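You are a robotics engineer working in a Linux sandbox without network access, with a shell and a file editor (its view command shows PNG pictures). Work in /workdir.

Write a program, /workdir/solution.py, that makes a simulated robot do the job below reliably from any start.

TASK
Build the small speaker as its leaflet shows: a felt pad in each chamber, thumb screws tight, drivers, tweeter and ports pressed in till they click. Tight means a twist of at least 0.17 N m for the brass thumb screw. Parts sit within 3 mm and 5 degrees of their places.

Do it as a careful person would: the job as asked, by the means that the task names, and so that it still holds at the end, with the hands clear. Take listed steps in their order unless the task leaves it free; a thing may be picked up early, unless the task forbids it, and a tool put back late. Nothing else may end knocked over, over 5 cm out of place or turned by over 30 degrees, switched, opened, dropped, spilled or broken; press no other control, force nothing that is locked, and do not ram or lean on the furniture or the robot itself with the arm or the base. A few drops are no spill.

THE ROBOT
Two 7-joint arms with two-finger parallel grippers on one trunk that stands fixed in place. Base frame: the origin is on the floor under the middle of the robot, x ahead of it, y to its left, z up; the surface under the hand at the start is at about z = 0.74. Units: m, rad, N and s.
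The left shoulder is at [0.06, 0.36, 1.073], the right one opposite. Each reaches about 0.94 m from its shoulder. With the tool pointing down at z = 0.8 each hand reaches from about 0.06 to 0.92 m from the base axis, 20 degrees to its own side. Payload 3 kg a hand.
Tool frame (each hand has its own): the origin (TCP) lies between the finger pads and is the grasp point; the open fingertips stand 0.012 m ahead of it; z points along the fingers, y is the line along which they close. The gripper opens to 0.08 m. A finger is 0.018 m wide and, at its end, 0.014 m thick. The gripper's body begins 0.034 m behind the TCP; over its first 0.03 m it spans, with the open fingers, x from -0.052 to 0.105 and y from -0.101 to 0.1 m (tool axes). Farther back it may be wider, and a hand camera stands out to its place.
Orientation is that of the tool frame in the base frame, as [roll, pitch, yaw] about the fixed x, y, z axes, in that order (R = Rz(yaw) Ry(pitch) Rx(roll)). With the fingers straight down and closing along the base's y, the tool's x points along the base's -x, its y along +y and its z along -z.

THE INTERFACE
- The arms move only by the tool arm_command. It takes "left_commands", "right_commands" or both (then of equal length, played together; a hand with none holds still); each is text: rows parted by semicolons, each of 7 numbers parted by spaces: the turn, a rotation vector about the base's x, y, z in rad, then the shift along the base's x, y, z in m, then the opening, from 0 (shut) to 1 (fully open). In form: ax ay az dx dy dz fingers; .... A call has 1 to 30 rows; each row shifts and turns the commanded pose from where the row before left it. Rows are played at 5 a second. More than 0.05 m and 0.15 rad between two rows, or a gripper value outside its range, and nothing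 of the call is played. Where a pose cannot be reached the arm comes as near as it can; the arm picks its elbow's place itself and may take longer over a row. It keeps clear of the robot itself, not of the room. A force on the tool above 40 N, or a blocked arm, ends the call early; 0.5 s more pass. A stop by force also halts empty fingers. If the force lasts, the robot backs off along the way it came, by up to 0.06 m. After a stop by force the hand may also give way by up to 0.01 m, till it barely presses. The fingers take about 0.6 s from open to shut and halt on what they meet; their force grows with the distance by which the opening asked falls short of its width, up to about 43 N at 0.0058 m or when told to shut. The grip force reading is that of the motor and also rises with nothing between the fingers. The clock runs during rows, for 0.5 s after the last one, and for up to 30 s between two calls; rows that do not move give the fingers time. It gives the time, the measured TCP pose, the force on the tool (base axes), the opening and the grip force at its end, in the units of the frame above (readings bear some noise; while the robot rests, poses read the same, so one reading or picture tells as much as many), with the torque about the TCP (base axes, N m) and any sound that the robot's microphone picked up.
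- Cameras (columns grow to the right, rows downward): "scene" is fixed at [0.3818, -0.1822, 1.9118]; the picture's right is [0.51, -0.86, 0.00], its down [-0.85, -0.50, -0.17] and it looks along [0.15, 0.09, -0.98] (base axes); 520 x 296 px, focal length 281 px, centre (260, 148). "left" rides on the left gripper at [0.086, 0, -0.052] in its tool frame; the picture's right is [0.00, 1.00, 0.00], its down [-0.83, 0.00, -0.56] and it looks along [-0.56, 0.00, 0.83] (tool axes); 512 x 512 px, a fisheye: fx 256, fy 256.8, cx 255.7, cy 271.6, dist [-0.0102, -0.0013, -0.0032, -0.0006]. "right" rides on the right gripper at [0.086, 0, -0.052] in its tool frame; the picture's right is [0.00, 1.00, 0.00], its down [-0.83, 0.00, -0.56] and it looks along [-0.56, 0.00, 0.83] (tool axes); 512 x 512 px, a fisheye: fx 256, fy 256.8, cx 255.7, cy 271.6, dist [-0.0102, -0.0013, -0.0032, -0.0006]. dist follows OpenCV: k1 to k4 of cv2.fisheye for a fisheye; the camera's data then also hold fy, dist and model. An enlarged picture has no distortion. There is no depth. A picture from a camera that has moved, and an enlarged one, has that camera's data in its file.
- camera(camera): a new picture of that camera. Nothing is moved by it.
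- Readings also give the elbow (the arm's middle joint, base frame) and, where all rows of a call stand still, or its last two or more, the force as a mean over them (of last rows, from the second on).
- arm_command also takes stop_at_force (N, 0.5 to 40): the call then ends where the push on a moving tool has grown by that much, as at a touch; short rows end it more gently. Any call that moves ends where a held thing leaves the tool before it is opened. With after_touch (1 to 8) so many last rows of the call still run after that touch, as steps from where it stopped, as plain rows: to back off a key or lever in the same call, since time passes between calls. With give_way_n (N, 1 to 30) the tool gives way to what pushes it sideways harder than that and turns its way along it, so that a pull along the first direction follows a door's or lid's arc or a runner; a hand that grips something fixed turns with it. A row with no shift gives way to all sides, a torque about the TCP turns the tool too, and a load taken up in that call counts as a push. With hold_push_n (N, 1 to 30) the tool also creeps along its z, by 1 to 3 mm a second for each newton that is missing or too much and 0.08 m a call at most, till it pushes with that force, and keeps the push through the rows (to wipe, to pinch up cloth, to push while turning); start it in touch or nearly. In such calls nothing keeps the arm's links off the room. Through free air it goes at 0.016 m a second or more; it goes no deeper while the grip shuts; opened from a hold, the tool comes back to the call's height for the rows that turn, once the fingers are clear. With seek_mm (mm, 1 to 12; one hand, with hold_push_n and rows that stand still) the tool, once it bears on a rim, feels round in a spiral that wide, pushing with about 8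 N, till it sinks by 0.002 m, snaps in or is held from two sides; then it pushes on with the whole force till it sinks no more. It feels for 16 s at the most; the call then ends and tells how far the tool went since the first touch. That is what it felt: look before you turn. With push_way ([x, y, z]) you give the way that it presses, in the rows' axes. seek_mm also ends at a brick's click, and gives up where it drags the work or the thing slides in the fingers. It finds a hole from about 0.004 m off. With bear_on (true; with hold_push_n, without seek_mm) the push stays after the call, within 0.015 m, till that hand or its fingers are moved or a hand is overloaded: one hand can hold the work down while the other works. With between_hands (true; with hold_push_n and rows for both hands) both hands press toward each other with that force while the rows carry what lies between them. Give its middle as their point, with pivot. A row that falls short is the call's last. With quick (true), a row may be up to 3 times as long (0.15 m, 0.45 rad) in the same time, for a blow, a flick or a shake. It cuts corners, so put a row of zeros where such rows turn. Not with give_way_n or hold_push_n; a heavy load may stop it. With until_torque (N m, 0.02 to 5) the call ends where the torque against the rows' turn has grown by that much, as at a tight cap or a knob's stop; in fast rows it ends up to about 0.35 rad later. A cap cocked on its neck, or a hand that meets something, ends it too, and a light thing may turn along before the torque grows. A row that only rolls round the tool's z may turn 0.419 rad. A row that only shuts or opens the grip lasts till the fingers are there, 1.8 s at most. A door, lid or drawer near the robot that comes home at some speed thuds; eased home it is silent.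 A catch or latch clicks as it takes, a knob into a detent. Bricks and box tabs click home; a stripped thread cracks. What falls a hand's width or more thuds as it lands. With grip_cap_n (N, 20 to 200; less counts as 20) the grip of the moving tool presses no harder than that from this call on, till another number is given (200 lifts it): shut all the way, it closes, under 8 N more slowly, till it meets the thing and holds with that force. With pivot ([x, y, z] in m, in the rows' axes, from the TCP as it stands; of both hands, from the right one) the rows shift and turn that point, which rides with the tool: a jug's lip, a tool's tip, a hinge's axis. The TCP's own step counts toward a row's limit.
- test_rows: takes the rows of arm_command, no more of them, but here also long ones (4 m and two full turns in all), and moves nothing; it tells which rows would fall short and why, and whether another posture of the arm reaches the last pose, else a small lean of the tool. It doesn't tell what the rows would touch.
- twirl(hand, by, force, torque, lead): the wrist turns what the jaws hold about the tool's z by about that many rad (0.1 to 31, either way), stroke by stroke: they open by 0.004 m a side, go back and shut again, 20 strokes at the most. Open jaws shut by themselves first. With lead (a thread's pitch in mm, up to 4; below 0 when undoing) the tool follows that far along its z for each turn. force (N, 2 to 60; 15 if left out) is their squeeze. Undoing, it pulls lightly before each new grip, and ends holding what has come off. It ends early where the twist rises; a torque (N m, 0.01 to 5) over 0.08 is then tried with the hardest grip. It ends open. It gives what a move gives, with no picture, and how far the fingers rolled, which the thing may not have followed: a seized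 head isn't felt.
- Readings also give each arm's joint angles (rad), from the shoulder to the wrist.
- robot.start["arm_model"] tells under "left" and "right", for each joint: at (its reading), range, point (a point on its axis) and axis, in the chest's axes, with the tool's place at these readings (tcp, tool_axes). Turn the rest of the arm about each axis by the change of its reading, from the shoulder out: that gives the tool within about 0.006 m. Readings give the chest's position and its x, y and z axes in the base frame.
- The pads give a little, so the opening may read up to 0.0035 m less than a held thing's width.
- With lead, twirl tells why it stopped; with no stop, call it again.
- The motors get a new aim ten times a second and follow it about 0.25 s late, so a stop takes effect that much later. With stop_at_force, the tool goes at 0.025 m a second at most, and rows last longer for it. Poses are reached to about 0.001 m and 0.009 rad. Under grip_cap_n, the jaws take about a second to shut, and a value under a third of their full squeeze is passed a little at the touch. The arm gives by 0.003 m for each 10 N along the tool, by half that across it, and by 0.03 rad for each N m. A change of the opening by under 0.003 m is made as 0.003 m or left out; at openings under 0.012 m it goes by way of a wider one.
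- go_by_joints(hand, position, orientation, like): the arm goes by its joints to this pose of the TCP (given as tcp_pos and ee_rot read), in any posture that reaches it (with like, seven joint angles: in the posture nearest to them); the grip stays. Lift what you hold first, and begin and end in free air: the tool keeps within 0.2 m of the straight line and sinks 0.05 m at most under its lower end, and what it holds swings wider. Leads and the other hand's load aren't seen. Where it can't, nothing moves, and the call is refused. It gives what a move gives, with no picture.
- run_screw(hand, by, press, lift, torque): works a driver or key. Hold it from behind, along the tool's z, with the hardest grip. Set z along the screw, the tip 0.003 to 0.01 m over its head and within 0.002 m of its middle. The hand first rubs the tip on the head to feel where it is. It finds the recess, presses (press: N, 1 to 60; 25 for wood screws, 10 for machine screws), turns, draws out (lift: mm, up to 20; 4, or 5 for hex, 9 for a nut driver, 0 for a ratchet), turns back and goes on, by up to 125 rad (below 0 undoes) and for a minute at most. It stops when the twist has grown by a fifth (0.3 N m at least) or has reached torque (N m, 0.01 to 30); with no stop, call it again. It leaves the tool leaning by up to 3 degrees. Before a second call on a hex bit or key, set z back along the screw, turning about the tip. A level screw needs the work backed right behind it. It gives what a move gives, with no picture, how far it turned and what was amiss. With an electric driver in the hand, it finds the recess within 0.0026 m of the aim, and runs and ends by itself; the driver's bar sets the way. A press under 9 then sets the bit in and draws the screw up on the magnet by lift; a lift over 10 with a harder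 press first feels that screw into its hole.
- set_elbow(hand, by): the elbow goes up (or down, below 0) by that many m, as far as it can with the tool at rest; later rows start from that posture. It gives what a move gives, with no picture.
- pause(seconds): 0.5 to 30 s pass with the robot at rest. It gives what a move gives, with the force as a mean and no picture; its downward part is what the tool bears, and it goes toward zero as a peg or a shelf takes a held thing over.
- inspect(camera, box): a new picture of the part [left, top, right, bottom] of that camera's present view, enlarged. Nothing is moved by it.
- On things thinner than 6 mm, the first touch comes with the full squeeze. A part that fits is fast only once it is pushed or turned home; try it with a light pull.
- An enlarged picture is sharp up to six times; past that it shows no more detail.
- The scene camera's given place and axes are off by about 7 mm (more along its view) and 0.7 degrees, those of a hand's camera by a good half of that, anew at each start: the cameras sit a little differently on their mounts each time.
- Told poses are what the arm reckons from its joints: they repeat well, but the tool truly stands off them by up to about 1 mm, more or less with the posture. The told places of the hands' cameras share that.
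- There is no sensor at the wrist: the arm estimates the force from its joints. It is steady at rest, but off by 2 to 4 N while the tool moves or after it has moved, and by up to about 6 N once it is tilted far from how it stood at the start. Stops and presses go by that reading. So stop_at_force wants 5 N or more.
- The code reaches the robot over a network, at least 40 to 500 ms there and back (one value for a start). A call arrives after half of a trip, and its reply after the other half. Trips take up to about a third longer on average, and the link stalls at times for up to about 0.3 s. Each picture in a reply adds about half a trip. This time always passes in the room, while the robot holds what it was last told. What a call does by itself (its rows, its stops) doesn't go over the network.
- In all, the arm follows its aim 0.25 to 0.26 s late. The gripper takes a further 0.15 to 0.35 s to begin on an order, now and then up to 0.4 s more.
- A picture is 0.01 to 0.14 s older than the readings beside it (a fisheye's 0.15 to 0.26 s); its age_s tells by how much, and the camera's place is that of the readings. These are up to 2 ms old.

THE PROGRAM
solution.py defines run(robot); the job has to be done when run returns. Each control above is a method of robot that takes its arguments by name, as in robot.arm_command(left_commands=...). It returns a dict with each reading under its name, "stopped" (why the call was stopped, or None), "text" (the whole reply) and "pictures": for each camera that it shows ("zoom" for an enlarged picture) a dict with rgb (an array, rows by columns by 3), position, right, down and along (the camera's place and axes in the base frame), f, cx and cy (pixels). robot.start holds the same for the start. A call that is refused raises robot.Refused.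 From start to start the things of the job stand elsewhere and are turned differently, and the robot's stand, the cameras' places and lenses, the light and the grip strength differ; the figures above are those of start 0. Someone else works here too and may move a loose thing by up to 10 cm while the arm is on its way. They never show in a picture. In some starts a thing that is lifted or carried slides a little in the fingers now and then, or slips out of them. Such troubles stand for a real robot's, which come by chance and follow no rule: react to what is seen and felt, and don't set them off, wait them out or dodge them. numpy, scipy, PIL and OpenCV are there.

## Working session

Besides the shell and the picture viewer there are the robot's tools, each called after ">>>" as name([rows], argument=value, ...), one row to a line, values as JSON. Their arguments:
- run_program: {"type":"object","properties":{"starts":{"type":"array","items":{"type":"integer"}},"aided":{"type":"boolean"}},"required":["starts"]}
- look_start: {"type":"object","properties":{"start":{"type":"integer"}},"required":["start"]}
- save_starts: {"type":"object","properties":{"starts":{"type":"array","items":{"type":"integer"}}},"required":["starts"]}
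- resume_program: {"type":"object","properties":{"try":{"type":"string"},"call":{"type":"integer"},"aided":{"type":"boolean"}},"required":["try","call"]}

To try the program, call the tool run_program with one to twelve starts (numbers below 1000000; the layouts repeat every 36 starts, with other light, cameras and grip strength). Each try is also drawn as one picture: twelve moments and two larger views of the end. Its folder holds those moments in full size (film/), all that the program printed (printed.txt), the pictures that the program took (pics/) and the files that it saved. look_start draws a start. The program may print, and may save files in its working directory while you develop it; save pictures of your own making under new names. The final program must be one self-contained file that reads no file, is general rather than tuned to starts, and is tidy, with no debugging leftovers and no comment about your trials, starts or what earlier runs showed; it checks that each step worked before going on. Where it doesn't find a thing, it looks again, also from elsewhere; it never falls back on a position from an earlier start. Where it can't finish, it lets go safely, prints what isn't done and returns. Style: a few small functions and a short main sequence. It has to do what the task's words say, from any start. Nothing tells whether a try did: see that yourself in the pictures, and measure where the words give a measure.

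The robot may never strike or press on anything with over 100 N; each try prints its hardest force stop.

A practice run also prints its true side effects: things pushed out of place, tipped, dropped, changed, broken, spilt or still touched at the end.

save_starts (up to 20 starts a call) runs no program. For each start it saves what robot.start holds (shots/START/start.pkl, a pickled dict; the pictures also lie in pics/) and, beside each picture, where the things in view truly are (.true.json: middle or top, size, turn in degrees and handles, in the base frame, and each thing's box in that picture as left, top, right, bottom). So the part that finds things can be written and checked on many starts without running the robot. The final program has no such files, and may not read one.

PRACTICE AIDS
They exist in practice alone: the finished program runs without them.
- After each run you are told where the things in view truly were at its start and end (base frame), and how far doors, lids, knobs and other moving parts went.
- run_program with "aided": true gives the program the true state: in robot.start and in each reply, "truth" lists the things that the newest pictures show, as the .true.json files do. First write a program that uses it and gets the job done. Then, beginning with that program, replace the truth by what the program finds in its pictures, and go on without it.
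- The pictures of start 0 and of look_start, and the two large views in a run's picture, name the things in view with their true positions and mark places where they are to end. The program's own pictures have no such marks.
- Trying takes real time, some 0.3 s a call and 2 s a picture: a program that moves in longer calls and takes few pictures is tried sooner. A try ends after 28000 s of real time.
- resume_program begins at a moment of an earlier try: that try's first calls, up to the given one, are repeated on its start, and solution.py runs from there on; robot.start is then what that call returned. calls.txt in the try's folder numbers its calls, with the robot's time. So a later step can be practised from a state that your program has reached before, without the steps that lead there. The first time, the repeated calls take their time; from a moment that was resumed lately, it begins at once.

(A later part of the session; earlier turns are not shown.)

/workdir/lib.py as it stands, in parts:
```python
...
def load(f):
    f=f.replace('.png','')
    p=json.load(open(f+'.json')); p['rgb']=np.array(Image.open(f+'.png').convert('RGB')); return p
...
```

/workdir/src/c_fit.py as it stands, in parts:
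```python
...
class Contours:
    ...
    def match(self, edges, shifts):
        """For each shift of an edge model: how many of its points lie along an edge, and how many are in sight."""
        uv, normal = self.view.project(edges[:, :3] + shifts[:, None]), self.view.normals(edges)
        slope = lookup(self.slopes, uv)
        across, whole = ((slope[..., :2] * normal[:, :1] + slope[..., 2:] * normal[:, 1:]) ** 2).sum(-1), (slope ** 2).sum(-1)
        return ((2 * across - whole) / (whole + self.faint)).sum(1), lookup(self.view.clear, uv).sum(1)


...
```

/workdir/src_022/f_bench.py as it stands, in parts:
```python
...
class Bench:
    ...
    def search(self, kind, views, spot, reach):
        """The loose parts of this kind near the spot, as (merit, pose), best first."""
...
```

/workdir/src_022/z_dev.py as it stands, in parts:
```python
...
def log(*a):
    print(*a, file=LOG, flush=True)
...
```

```bash
cd /workdir && python3 - <<'E'
import glob,pickle,re,numpy as np
for d in sorted(glob.glob('runs/022_start*')):
    T=pickle.load(open(d+'/truths.pkl','rb')); seq=[]
    for l in open(d+'/log.txt'):
        if m:=re.match(r'  #(\d+) (twirl|arm_c)\S* t\S+ ([LR]) p\[(.*?)\]',l):
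            p=np.array(m[4].split(','),float)
            if m[2]=='twirl': seq.append((round(1000*(p[2]-p0[2]),1),re.search(r'rolled: ([-\d.]+)',l)[1][:4],'T' if 'torque asked' in l else '')); n=int(m[1]); pe=p
            elif not seq: p0=p
        if l.startswith('< finished') and seq:
            t=[t for k in sorted(T) if k>n for t in T[k] if 'brass' in t['name'] and np.hypot(*(np.array(t['centre'])-pe)[:2])<0.02][:1]
            print(d[9:],n,' '.join(f'{a}/{b}{c}' for a,b,c in seq),'xy',(1000*(pe-p0))[:2].round(),[(x['centre'][2],x['tilt']) for x in t]); seq=[]
E
```

```text
start0 222 -1.8/20.9 -3.1/14.8T xy [-5. -1.] [(0.839, 0)]
start0 319 2.3/16.7 2.8/15.7 3.9/15.7 6.2/15.7 6.8/15.7 xy [ 1. -3.] [(0.844, 9)]
start0 349 -0.6/16.5 -0.2/15.7 -2.7/6.28 -6.2/3.14 -6.3/0.0 xy [-3. -1.] [(0.874, 1)]
start0 379 -0.5/16.5 -2.2/15.7 -2.8/3.21T xy [-2.  0.] [(0.839, 0)]
start0 423 -2.1/21.1 -3.4/14.4T xy [-7. -2.] [(0.839, 0)]
start0 497 -2.3/16.5 -3.9/15.7 -4.0/3.21T xy [-3.  0.] [(0.839, 0)]
start1 340 -1.8/21.1 -3.6/14.5T xy [ 2. -3.] [(0.839, 0)]
start1 395 -2.8/20.4 -4.4/14.8T xy [-3.  1.] [(0.839, 0)]
start1 434 -1.7/19.8 -4.1/15.7 -4.1/0.03T xy [-2.  0.] [(0.839, 0)]
start1 498 -1.0/16.5 -2.2/15.7 -2.0/3.21T xy [-0. -0.] [(0.839, 0)]
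start11 244 -3.4/20.4 -5.7/15.8 -5.5/0.03T xy [-1.  3.] [(0.839, 0)]
start11 286 -3.6/19.8 -5.3/15.7 -5.3/0.29T xy [-1.  0.] [(0.839, 0)]
start11 339 -2.0/16.4 -3.4/15.7 -3.1/3.64T xy [ 4. -0.] [(0.839, 0)]
start11 385 -0.8/17.2 -0.8/15.8 -0.7/2.74T xy [2. 3.] [(0.839, 0)]
start12 238 -1.5/16.5 -3.6/15.5 -4.6/3.64T xy [-2.  1.] [(0.839, 0)]
start12 325 -2.9/20.9 -4.6/14.4T xy [-6.  2.] [(0.839, 0)]
start12 468 -0.7/16.5 -3.3/15.7 -4.0/3.21T xy [-5. -1.] [(0.839, 0)]
start12 522 -3.5/21.1 -5.1/14.4T xy [-8.  0.] [(0.839, 0)]
start15 259 0.6/20.9 0.4/15.7 -0.6/12.5 -3.6/3.14 -3.6/0.0 xy [-3.  2.] [(0.851, 90)]
start15 303 1.9/16.4 2.6/15.7 2.6/3.84T xy [-1.  1.] [(0.839, 0)]
start15 362 -1.5/20.9 -3.0/15.1T xy [-6.  1.] [(0.839, 0)]
start15 413 -2.0/21.1 -3.7/14.8T xy [-7. -3.] [(0.839, 0)]
start15 460 -0.4/16.5 0.1/15.5 0.6/3.84T xy [ 0. -1.] [(0.839, 0)]
start16 225 -2.3/20.9 -2.8/14.4T xy [-3.  0.] [(0.839, 0)]
start16 267 -2.2/21.1 -3.7/14.4T xy [-6.  0.] [(0.839, 0)]
start16 312 -1.9/18.6 -4.6/15.7 -4.5/1.11T xy [-3.  4.] [(0.839, 0)]
start16 355 -2.0/19.0 -4.2/15.7 -4.7/0.73T xy [-1.  2.] [(0.839, 0)]
start17 260 -2.1/20.9 -3.2/14.4T xy [-7. -1.] [(0.839, 0)]
start17 328 -2.1/16.4 -4.9/15.7 -5.4/3.64T xy [-1.  1.] [(0.839, 0)]
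start17 404 -1.7/16.5 -2.4/15.7 -2.8/3.21T xy [-6. -2.] [(0.839, 0)]
start17 443 -2.0/21.1 -3.8/14.4T xy [-5. -4.] [(0.839, 0)]
start2 219 -4.0/20.0 -6.4/15.7 -5.8/0.03T xy [-5.  0.] [(0.839, 0)]
start2 267 -3.1/19.7 -4.1/15.7 -3.9/0.19T xy [-4. -0.] [(0.839, 0)]
start2 376 -2.7/19.5 -4.6/15.7 -4.5/0.36T xy [2. 0.] [(0.839, 0)]
start2 418 -2.7/15.8 -3.9/15.8 -4.2/3.89T xy [0. 1.] [(0.839, 0)]
start4 239 1.5/20.9 3.4/15.7 5.0/15.7 6.7/15.7 5.4/15.7 xy [2. 3.] [(0.841, 0)]
start9 285 -2.3/19.7 -3.7/15.7 -3.7/0.20T xy [0. 0.] [(0.839, 0)]
start9 365 -1.8/19.5 -3.7/15.7 -3.8/0.38T xy [-1. -1.] [(0.839, 0)]
start9 417 -1.0/20.4 -2.7/15.0T xy [-1. -1.] [(0.839, 0)]
```

```bash
cd /workdir && wc -l src/*.py && cat src/a_geom.py src/b_view.py src/c_fit.py
```

```text
  138 src/a_geom.py
  100 src/b_view.py
  202 src/c_fit.py
  171 src/d_kinds.py
  239 src/e_arm.py
  137 src/f_bench.py
  117 src/g_move.py
  118 src/h_look.py
  162 src/i_carry.py
  174 src/j_steps.py
  114 src/z_dev.py
   15 src/zz_felt.py
    3 src/zz_late.py
    5 src/zz_late2.py
    6 src/zz_learn.py
 1701 total
"""Builds the small speaker: braces, felt pads, baffle, thumb screws, drivers, tweeter and ports.

The hand cameras find everything. A part that lies the wrong way up is passed from hand to hand.
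A part that slips or does not seat is looked for and fetched again.
Units are m, rad and N; a pose is a 4 x 4 matrix in the base frame.
"""
import time
from collections import namedtuple
from contextlib import suppress
from copy import copy
from functools import lru_cache
from itertools import accumulate, islice, product, takewhile

import cv2
import numpy as np
from scipy.optimize import least_squares
from scipy.spatial import cKDTree
from scipy.spatial.transform import Rotation

PI = np.pi
X, Y, UP = np.eye(3)
TABLE, FLOOR, RIM = 0.74, 0.749, 0.84  # heights of the table and of the cabinet's floor and rim


class Mishap(Exception):
    """A step went wrong in a way that another attempt may mend."""


class Missing(Exception):
    """A step cannot be done."""


# ---------------------------------------------------------------- frames

def rot(v):
    return cv2.Rodrigues(np.asarray(v, float))[0]


def rotvec(R):
    return Rotation.from_matrix(R).as_rotvec()


def unit(v):
    return v / np.maximum(np.linalg.norm(v, axis=-1, keepdims=True), 1e-12)


def dist(a, b):
    return float(np.linalg.norm(np.asarray(a) - b))


def angle(a, b):
    return float(np.arccos(np.clip(np.dot(a, b), -1, 1)))


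def swing(a, b):
    """The shortest turn from direction a to direction b."""
    return unit(np.cross(a, b)) * angle(a, b)


def wrap(a, period=2 * PI):
    return (a + period / 2) % period - period / 2


def heading(v):
    return np.arctan2(v[1], v[0])


def compass(n):
    return np.arange(n) * 2 * PI / n


def frame(p=(0, 0, 0), turn=(0, 0, 0)):
    """turn is a rotation vector or a matrix."""
    T = np.eye(4)
    T[:3, :3], T[:3, 3] = turn if np.ndim(turn) == 2 else rot(turn), p
    return T


def level(x, y, z, yaw=0.0):
    return frame((x, y, z), UP * yaw)


def tool(p, yaw, lean=0.0):
    """Fingers down, hand camera towards yaw; a lean above 0 lifts the camera's side."""
    return frame(p, rot(UP * yaw) @ np.diag([1.0, -1.0, -1.0]) @ rot(Y * lean))


def along(p, axis):
    """A frame at p whose z is the given axis."""
    z = unit(np.asarray(axis, float))
    y = unit(np.cross(z, UP if abs(z[2]) < 0.9 else X))
    return frame(p, np.c_[np.cross(y, z), y, z])


def at(T, points):
    return np.asarray(points) @ T[:3, :3].T + T[:3, 3]


def inv(T):
    return frame(-T[:3, 3] @ T[:3, :3], T[:3, :3].T)


def shifted(T, d):
    return frame(T[:3, 3] + d, T[:3, :3])


def backed(T, d):
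    return shifted(T, -d * T[:3, 2])


def nudged(T, x, about):
    """T shifted by x[:3] and turned by x[3:], both in the frame about."""
    return about @ frame(x[:3], x[3:6]) @ inv(about) @ T


def grid(T, half, step):
    """Points of the xy plane of T; columns follow x and rows follow y."""
    x, y = np.meshgrid(*(np.arange(-round(h / step), round(h / step) + 1) * step for h in np.broadcast_to(half, 2)))
    return at(T, np.dstack([x, y, 0 * x]))


def block(low, high, step=0.008):
    """Points on the faces of a box."""
    axes = [np.linspace(a, b, int((b - a) / step) + 2) for a, b in zip(low, high)]
    points = np.stack(np.meshgrid(*axes), -1).reshape(-1, 3)
    return points[((points == low) | (points == high)).any(1)]


def tiles(T, low, high):
    """A box as a list of small boxes, each given by its corners."""
    cuts = [np.linspace(a, b, int((b - a) / 0.115) + 2) for a, b in zip(low[:2], high[:2])]
    return [at(T, list(product(x, y, (low[2], high[2])))) for x, y in product(*(zip(c, c[1:]) for c in cuts))]


def circle(z, radius, n=24):
    return np.c_[radius * np.cos(compass(n)), radius * np.sin(compass(n)), np.full(n, z)]


# ---------------------------------------------------------------- pictures

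def lookup(image, uv):
    uv = uv.astype(np.float32)
    return cv2.remap(image, uv[..., 0].copy(), uv[..., 1].copy(), cv2.INTER_LINEAR)


class Camera:
    """What is learnt about one hand camera: how it sits on its mount, and the table's tint in it."""

    def __init__(self):
        self.mount, self.wood = np.zeros(6), np.zeros(3, np.float32)


class View:
    """One picture. clear is 1 where nothing is known to be in the way."""

    def __init__(self, picture, camera):
        u, _, vt = np.linalg.svd(np.c_[picture['right'], picture['down'], picture['along']])
        self.camera, self.told = camera, frame(picture['position'], u @ vt)
        self.focal = np.array([picture['f'], picture.get('fy', picture['f'])])
        self.centre, self.lens = np.array([picture['cx'], picture['cy']]), picture.get('dist')
        rgb = cv2.GaussianBlur(picture['rgb'].astype(np.float32), (0, 0), 0.7)
        r, g, b = np.log(cv2.split(rgb + 6))
        self.tint = np.dstack([r - b, g - (r + b) / 2, (r + g + b) / 3])  # warmth, green, light
        self.glare = (rgb[..., :2].min(2) > 246).astype(np.float32)
        self.shade = {'light': rgb.mean(2), 'warmth': 100 * (r - b)}
        self.clear = np.zeros(r.shape, np.float32)
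        self.clear[3:-3, 3:-3] = 1
        if self.lens is not None:
            self.clear *= cv2.circle(0 * self.clear, tuple(self.centre.astype(int).tolist()), 266, 1, -1)
        self.settle()

    def settle(self):
        self.T = self.told @ frame(self.camera.mount[:3], self.camera.mount[3:])
        self.eye = self.T[:3, 3]

    def project(self, points):
        c = (np.asarray(points) - self.eye) @ self.T[:3, :3]
        if self.lens is None:
            return c[..., :2] / np.maximum(c[..., 2:], 1e-3) * self.focal + self.centre
        r = np.maximum(np.hypot(c[..., 0], c[..., 1]), 1e-9)
        off = np.arctan2(r, c[..., 2])
        bent = off * np.polyval([*self.lens[::-1], 1], np.minimum(off, 1.5) ** 2)
        return c[..., :2] * (bent / r)[..., None] * self.focal + self.centre

    def normals(self, edges):
        """The ways across the edges in the picture."""
        return unit(self.project(edges[:, :3] + 1e-3 * edges[:, 3:6]) - self.project(edges[:, :3]))[:, ::-1] * [-1, 1]

    def sample(self, image, points):
        return lookup(image, self.project(points))

    def without(self, *bodies):
        """This view with the given convex bodies (clouds of points) blotted out."""
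        other = copy(self)
        other.clear = self.clear.copy()
        for points in bodies:
            points = points[unit(points - self.eye) @ self.T[:3, 2] > 0.05]
            if len(points):
                hull = cv2.convexHull(self.project(points).round().astype(np.int32))
                cv2.drawContours(cv2.fillConvexPoly(other.clear, hull, 0), [hull], 0, 0, 3)
        return other

    def signs(self, points, blur=0):
        """How much the points look like each stuff, from -1 to 1, and whether they are in sight."""
        uv = self.project(points)
        warmth, green, light = cv2.split(lookup(self.tint, uv) - self.camera.wood)
        clear = (lookup(self.clear, uv) > 0.99).astype(np.float32)
        if blur:
            light -= cv2.GaussianBlur(light * clear, (0, 0), blur) / (cv2.GaussianBlur(clear, (0, 0), blur) + 1e-6)
        elif clear.any():
            light -= np.percentile(light[clear > 0], 70)
        grey = np.minimum(-warmth / 0.08 - 2.5, light / 0.2 + 5)
        signs = {'grey': grey, 'black': np.maximum(grey, (-light - 2 * warmth - 0.85) / 0.3),
                 'brass': np.maximum(np.minimum(green / 0.03 - 2, warmth / 0.05 + 6), np.minimum(light / 0.1 - 4, 0)),
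                 'red': np.minimum(-green / 0.02 - 1.5, warmth / 0.05 + 5)}
        sure = clear * (1 - lookup(self.glare, uv))
        return {stuff: np.clip(sign, -1, 1) * sure for stuff, sign in signs.items()}, clear

    def worth(self, points):
        """Near, steep views are worth most."""
        ray = self.eye - points
        return np.maximum(ray[..., 2], 0) / (ray ** 2).sum(-1)


def best_views(views, point, n=3):
    """The n views that show the surroundings of the point best."""
    patch = grid(frame(point), 0.02, 0.01)
    sight = [v.sample(v.clear, patch).mean() for v in views]
    ranked = sorted((-v.worth(point) * s, i) for i, (v, s) in enumerate(zip(views, sight)) if s > 0.5)
    return [views[i] for _, i in ranked[:n]]


def peaks(score, n, apart):
    """Row and column of the n highest peaks."""
    tops = np.argwhere((score >= cv2.dilate(score, np.ones((2 * apart + 1,) * 2))) & (score > 0))
    return sorted(map(tuple, tops), key=lambda i: -score[i])[:n]


# ---------------------------------------------------------------- flat things, by their edges
# An edge model has one row for each point: its place, the way the edge runs, the way to its bright
# side (zero if either side may be), and the normal of a face that must be in sight for it to show.

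RED = np.eye(12)[8]  # added to a row, it asks for a red surface there instead of an edge


def line(a, b, bright=(0, 0, 0), face=UP, step=0.004):
    run = np.subtract(b, a)
    n = max(2, int(np.linalg.norm(run) / step))
    return np.c_[a + np.outer((np.arange(n) + 0.5) / n, run), np.tile(np.r_[unit(run), bright, face], (n, 1))]


def ring(x, y, z, radius, bright=1, n=None):
    """bright is 1 for a bright outside and -1 for a bright inside."""
    out = circle(0, 1, n or 12 + 4 * int(radius / 0.004))
    return np.c_[out * radius + [x, y, z], np.cross(UP, out), bright * out, np.tile(UP, (len(out), 1))]


def oblong(hx, hy, z, bright, cut=0.003, wall=0, step=0.004):
    """wall is -1 for the edge of a wall that faces inward."""
    sides = []
    for out, h, half in ((X, hx, Y * (hy - cut)), (Y, hy, X * (hx - cut))):
        for way in (out, -out):
            middle = way * h + UP * z
            sides.append(line(middle - half, middle + half, way * bright, way * wall if wall else UP, step))
    return np.vstack(sides)


def turned(edges, T):
    return np.c_[at(T, edges[:, :3]), (edges[:, 3:].reshape(-1, 3) @ T[:3, :3].T).reshape(-1, 9)]


def edge_hits(view, edges, reach, shade):
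    """Looks for each edge within reach: which are in sight, which are found, where, their normals, and how many face the view."""
    points, run, bright, face = np.split(edges, 4, axis=1)
    uv, normal = view.project(points), view.normals(edges)
    across = np.cross(run, unit(view.eye - points))
    across = np.where(bright.any(1)[:, None], bright, unit(across))
    scale = (normal * (view.project(points + 1e-3 * across) - uv)).sum(1) * 1e3
    normal *= np.sign(scale)[:, None]
    steps = np.linspace(-1, 1, 25)
    s = steps * np.maximum(reach * np.abs(scale), 1.5)[:, None]
    P, d = uv[:, None] + s[..., None] * normal[:, None], 0.7 * normal[:, None]
    rise = lookup(view.shade[shade], P + d) - lookup(view.shade[shade], P - d)
    rise = np.where(bright.any(1)[:, None], rise, np.abs(rise))
    i, k = np.arange(len(uv)), np.argmax(rise * (1 - 0.3 * steps ** 2), 1)
    weight = np.clip(rise - 0.7 * rise[i, k, None], 0, None) * (np.abs(s - s[i, k, None]) < 2)
    offset = (weight * s).sum(1) / np.maximum(weight.sum(1), 1e-9)
    facing = (face * unit(view.eye - points)).sum(1) > 0.12
    seen = facing & (lookup(view.clear, uv[None])[0] > 0.99)
    return seen, seen & (rise[i, k] > 5) & (k > 0) & (k < 24), uv + offset[:, None] * normal, normal, facing.sum()


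def fit_edges(views, edges, place, spread, reach, shade='light', shown=0.6):
    """Fits the numbers x of the pose place(x), each likely within its spread of 0.

    Returns x and the share of the edges in sight that were found where the fit puts them.
    At least the share shown of the edges counts as in sight."""
    x, spread = np.zeros(len(spread)), np.array(spread)
    if not views:
        return x, 0
    for reach in np.geomspace(reach, 0.0015, 4):
        placed = turned(edges, place(x))
        hits = [edge_hits(v, placed, reach, shade) for v in views]

        def misses(x):
            points = at(place(x), edges[:, :3])
            return np.concatenate([((v.project(points[ok]) - uv[ok]) * n[ok]).sum(1) for v, (_, ok, uv, n, _) in zip(views, hits)])

        soft = max(0.4, reach * 300)
        x = least_squares(lambda x: np.r_[soft * np.arctan(misses(x) / soft), 0.3 * x / spread], x, x_scale=spread, max_nfev=12).x
    return x, (np.abs(misses(x)) < 1).sum() / max(sum(hit[0].sum() for hit in hits), shown * hits[0][4], 20)


def sweep(views, edges, plane, half, yaws, shade, step=0.002):
    """The poses on a level plane where the edges match the views best."""
    r = int(np.hypot(*edges[:, :2].T).max() / step) + 1
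    points = grid(plane, np.add(half, r * step), step)
    evidence, total = np.zeros(points.shape), 1e-6
    for view in views:
        image, (signs, clear) = view.sample(view.shade[shade], points), view.signs(points)
        slope = np.dstack([cv2.Sobel(image, -1, 1, 0), cv2.Sobel(image, -1, 0, 1)])
        weight = (cv2.erode(clear, np.ones((3, 3))) * view.worth(points))[..., None]
        evidence += weight * np.dstack([slope / (np.linalg.norm(slope, axis=2)[..., None] + 60), signs['red'] + 1])
        total = total + weight
    evidence, points = cv2.GaussianBlur((evidence / total).astype(np.float32), (0, 0), 1), points[r:-r, r:-r]
    best, best_yaw = np.zeros(points.shape[:2], np.float32), 0
    for yaw in yaws:
        placed, stencil = turned(edges, level(0, 0, 0, yaw)), np.zeros((2 * r + 1, 2 * r + 1, 3), np.float32)
        np.add.at(stencil, tuple((placed[:, 1::-1] / step + r).round().astype(int).T), placed[:, 6:9])
        score = cv2.matchTemplate(evidence, stencil, cv2.TM_CCORR)
        best, best_yaw = np.maximum(score, best), np.where(score > best, yaw, best_yaw)
    return [frame(points[i], plane[:3, :3] @ rot(UP * best_yaw[i])) for i in peaks(best, 5, 5)]


# ---------------------------------------------------------------- round things, by their outlines

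def looks(stuff, points, eye, up):
    """How a piece looks from the eye. Polished metal is grey where it mirrors the ceiling, and anything elsewhere."""
    yield stuff, points
    if stuff == 'mirror':
        ray = unit(points - eye)
        normal = unit(points * [1, 1, 0]) if np.ptp(points[:, 2]) else -np.sign(ray * UP)
        slant = (ray * normal).sum(1, keepdims=True)
        if (lit := (slant[:, 0] < 0) & ((ray - 2 * slant * normal) @ up > 0.2)).any():
            yield 'grey', points[lit]


class Patch:
    """What one view shows round a point, as a small picture without distortion. The ground hides what is below it."""
    HALF = 80

    def __init__(self, view, point, half, ground=0):
        T, self.ground = along(point, point - view.eye), [-9, -9, ground]
        self.signs, _ = view.signs(grid(T, half, half / self.HALF))
        self.eye, self.axes, self.focal = view.eye, T[:3, :3], dist(point, view.eye) * self.HALF / half

    def paint(self, pieces, T):
        """A mask for each stuff of the pieces, which are listed from tail to head."""
        eye = at(inv(T), self.eye)
        labels, stuffs = np.zeros((2 * self.HALF + 1,) * 2, np.uint8), [None]
        for piece in sorted(pieces, key=lambda piece: -abs(piece[1][:, 2].mean() - eye[2])):
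            for stuff, points in looks(*piece, eye, T[2, :3]):
                c = (np.maximum(at(T, points), self.ground) - self.eye) @ self.axes
                hull = cv2.convexHull((16 * (c[:, :2] / c[:, 2:] * self.focal + self.HALF)).astype(np.int32))
                stuffs += [stuff] * (stuff not in stuffs)
                cv2.fillConvexPoly(labels, hull, stuffs.index(stuff), shift=4)
        return {stuff: labels == k for k, stuff in enumerate(stuffs) if stuff in self.signs}, labels

    def score(self, pieces, T):
        return sum(self.signs[stuff][mask].sum() for stuff, mask in self.paint(pieces, T)[0].items())

    def tally(self, pieces, T):
        """Pixels that agree with the pose less those that do not (in a band round it, too), those in sight, and all."""
        masks, labels = self.paint(pieces, T)
        band = (cv2.dilate(labels, np.ones((15, 15))) > 0) & (labels == 0)
        signs = np.concatenate([self.signs[stuff][mask] for stuff, mask in masks.items()])
        spill = np.max([self.signs[stuff][band] for stuff in masks], 0).clip(0)
        return signs.sum() - spill.sum(), np.count_nonzero(signs), len(signs)


class Contours:
    """The edges in a view, blurred by so many pixels; those fainter than given count little."""

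    def __init__(self, view, blur, faint):
        tint, self.view, self.faint = cv2.GaussianBlur(view.tint[..., ::2].copy(), (0, 0), blur), view, faint
        self.slopes = np.dstack([cv2.Sobel(tint, -1, 1, 0), cv2.Sobel(tint, -1, 0, 1)]) * view.clear[..., None]

    def match(self, edges, shifts):
        """For each shift of an edge model: how many of its points lie along an edge, and how many are in sight."""
        uv, normal = self.view.project(edges[:, :3] + shifts[:, None]), self.view.normals(edges)
        slope = lookup(self.slopes, uv)
        across, whole = ((slope[..., :2] * normal[:, :1] + slope[..., 2:] * normal[:, 1:]) ** 2).sum(-1), (slope ** 2).sum(-1)
        return ((2 * across - whole) / (whole + self.faint)).sum(1), lookup(self.view.clear, uv).sum(1)


def trace(views, outline, T):
    """The pose level with T whose outline best follows the edges in the views, and how well it does."""
    shifts = grid(frame(), 0.003, 0.0006).reshape(-1, 3)
    matches = [Contours(view, 0.7, 0.15).match(outline(T, view.eye), shifts) for view in views]
    hits, seen = np.sum(matches + [np.zeros((2, len(shifts)))], 0)
    merits = hits / (seen + 35) - 10 * np.linalg.norm(shifts, axis=1)
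    return shifted(T, shifts[merits.argmax()]), merits.max()


def slide(view, outline, T, about):
    """Tries all the ways in which a part at T can have slid between the jaws of the tool at about.

    Returns the pose whose outline best follows the edges in the view, and how well it does."""
    contours, full = Contours(view, 2.5, 0.022), len(outline(T, view.eye))

    def merits(shifts, turn):
        hits, seen = contours.match(outline(nudged(T, np.r_[0, 0, 0, 0, turn, 0], about), view.eye), shifts @ about[:3, :3].T)
        return 1.8 * hits / (seen + 0.3 * full) - 5.5 * np.linalg.norm(shifts[:, ::2], axis=1) - 0.14 * abs(turn)

    shift, turn = -Y * (inv(about) @ T)[1, 3], 0
    for far, aside, wide, n, m in ((0.012, 0.0024, 0.73, 25, 29), (0.0015, 0.0008, 0.05, 10, 7)):
        steps, turns = np.linspace(-far, far, n), turn + np.linspace(-wide, wide, m)
        shifts = shift + np.array(list(product(steps, np.linspace(-aside, aside, 5), steps)))
        table = np.array([merits(shifts, turn) for turn in turns])
        i, j = np.unravel_index(table.argmax(), table.shape)
        turn, shift = turns[i], shifts[j]
    return nudged(T, np.r_[shift, 0, turn, 0], about), table.max()


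def climb(score, steps):
    """Pattern search for the numbers with the best score; the steps are halved after each round."""
    x = np.zeros(len(steps))
    best = score(x)
    for size in 0.5 ** np.arange(4):
        moves = [sign * size * step for step in np.diag(steps) if step.any() for sign in (1, -1)]
        for _ in range(12):
            start = x
            for move in moves:
                if (tried := score(x + move)) > best:
                    x, best = x + move, tried
            if x is start:
                break
    return x
```

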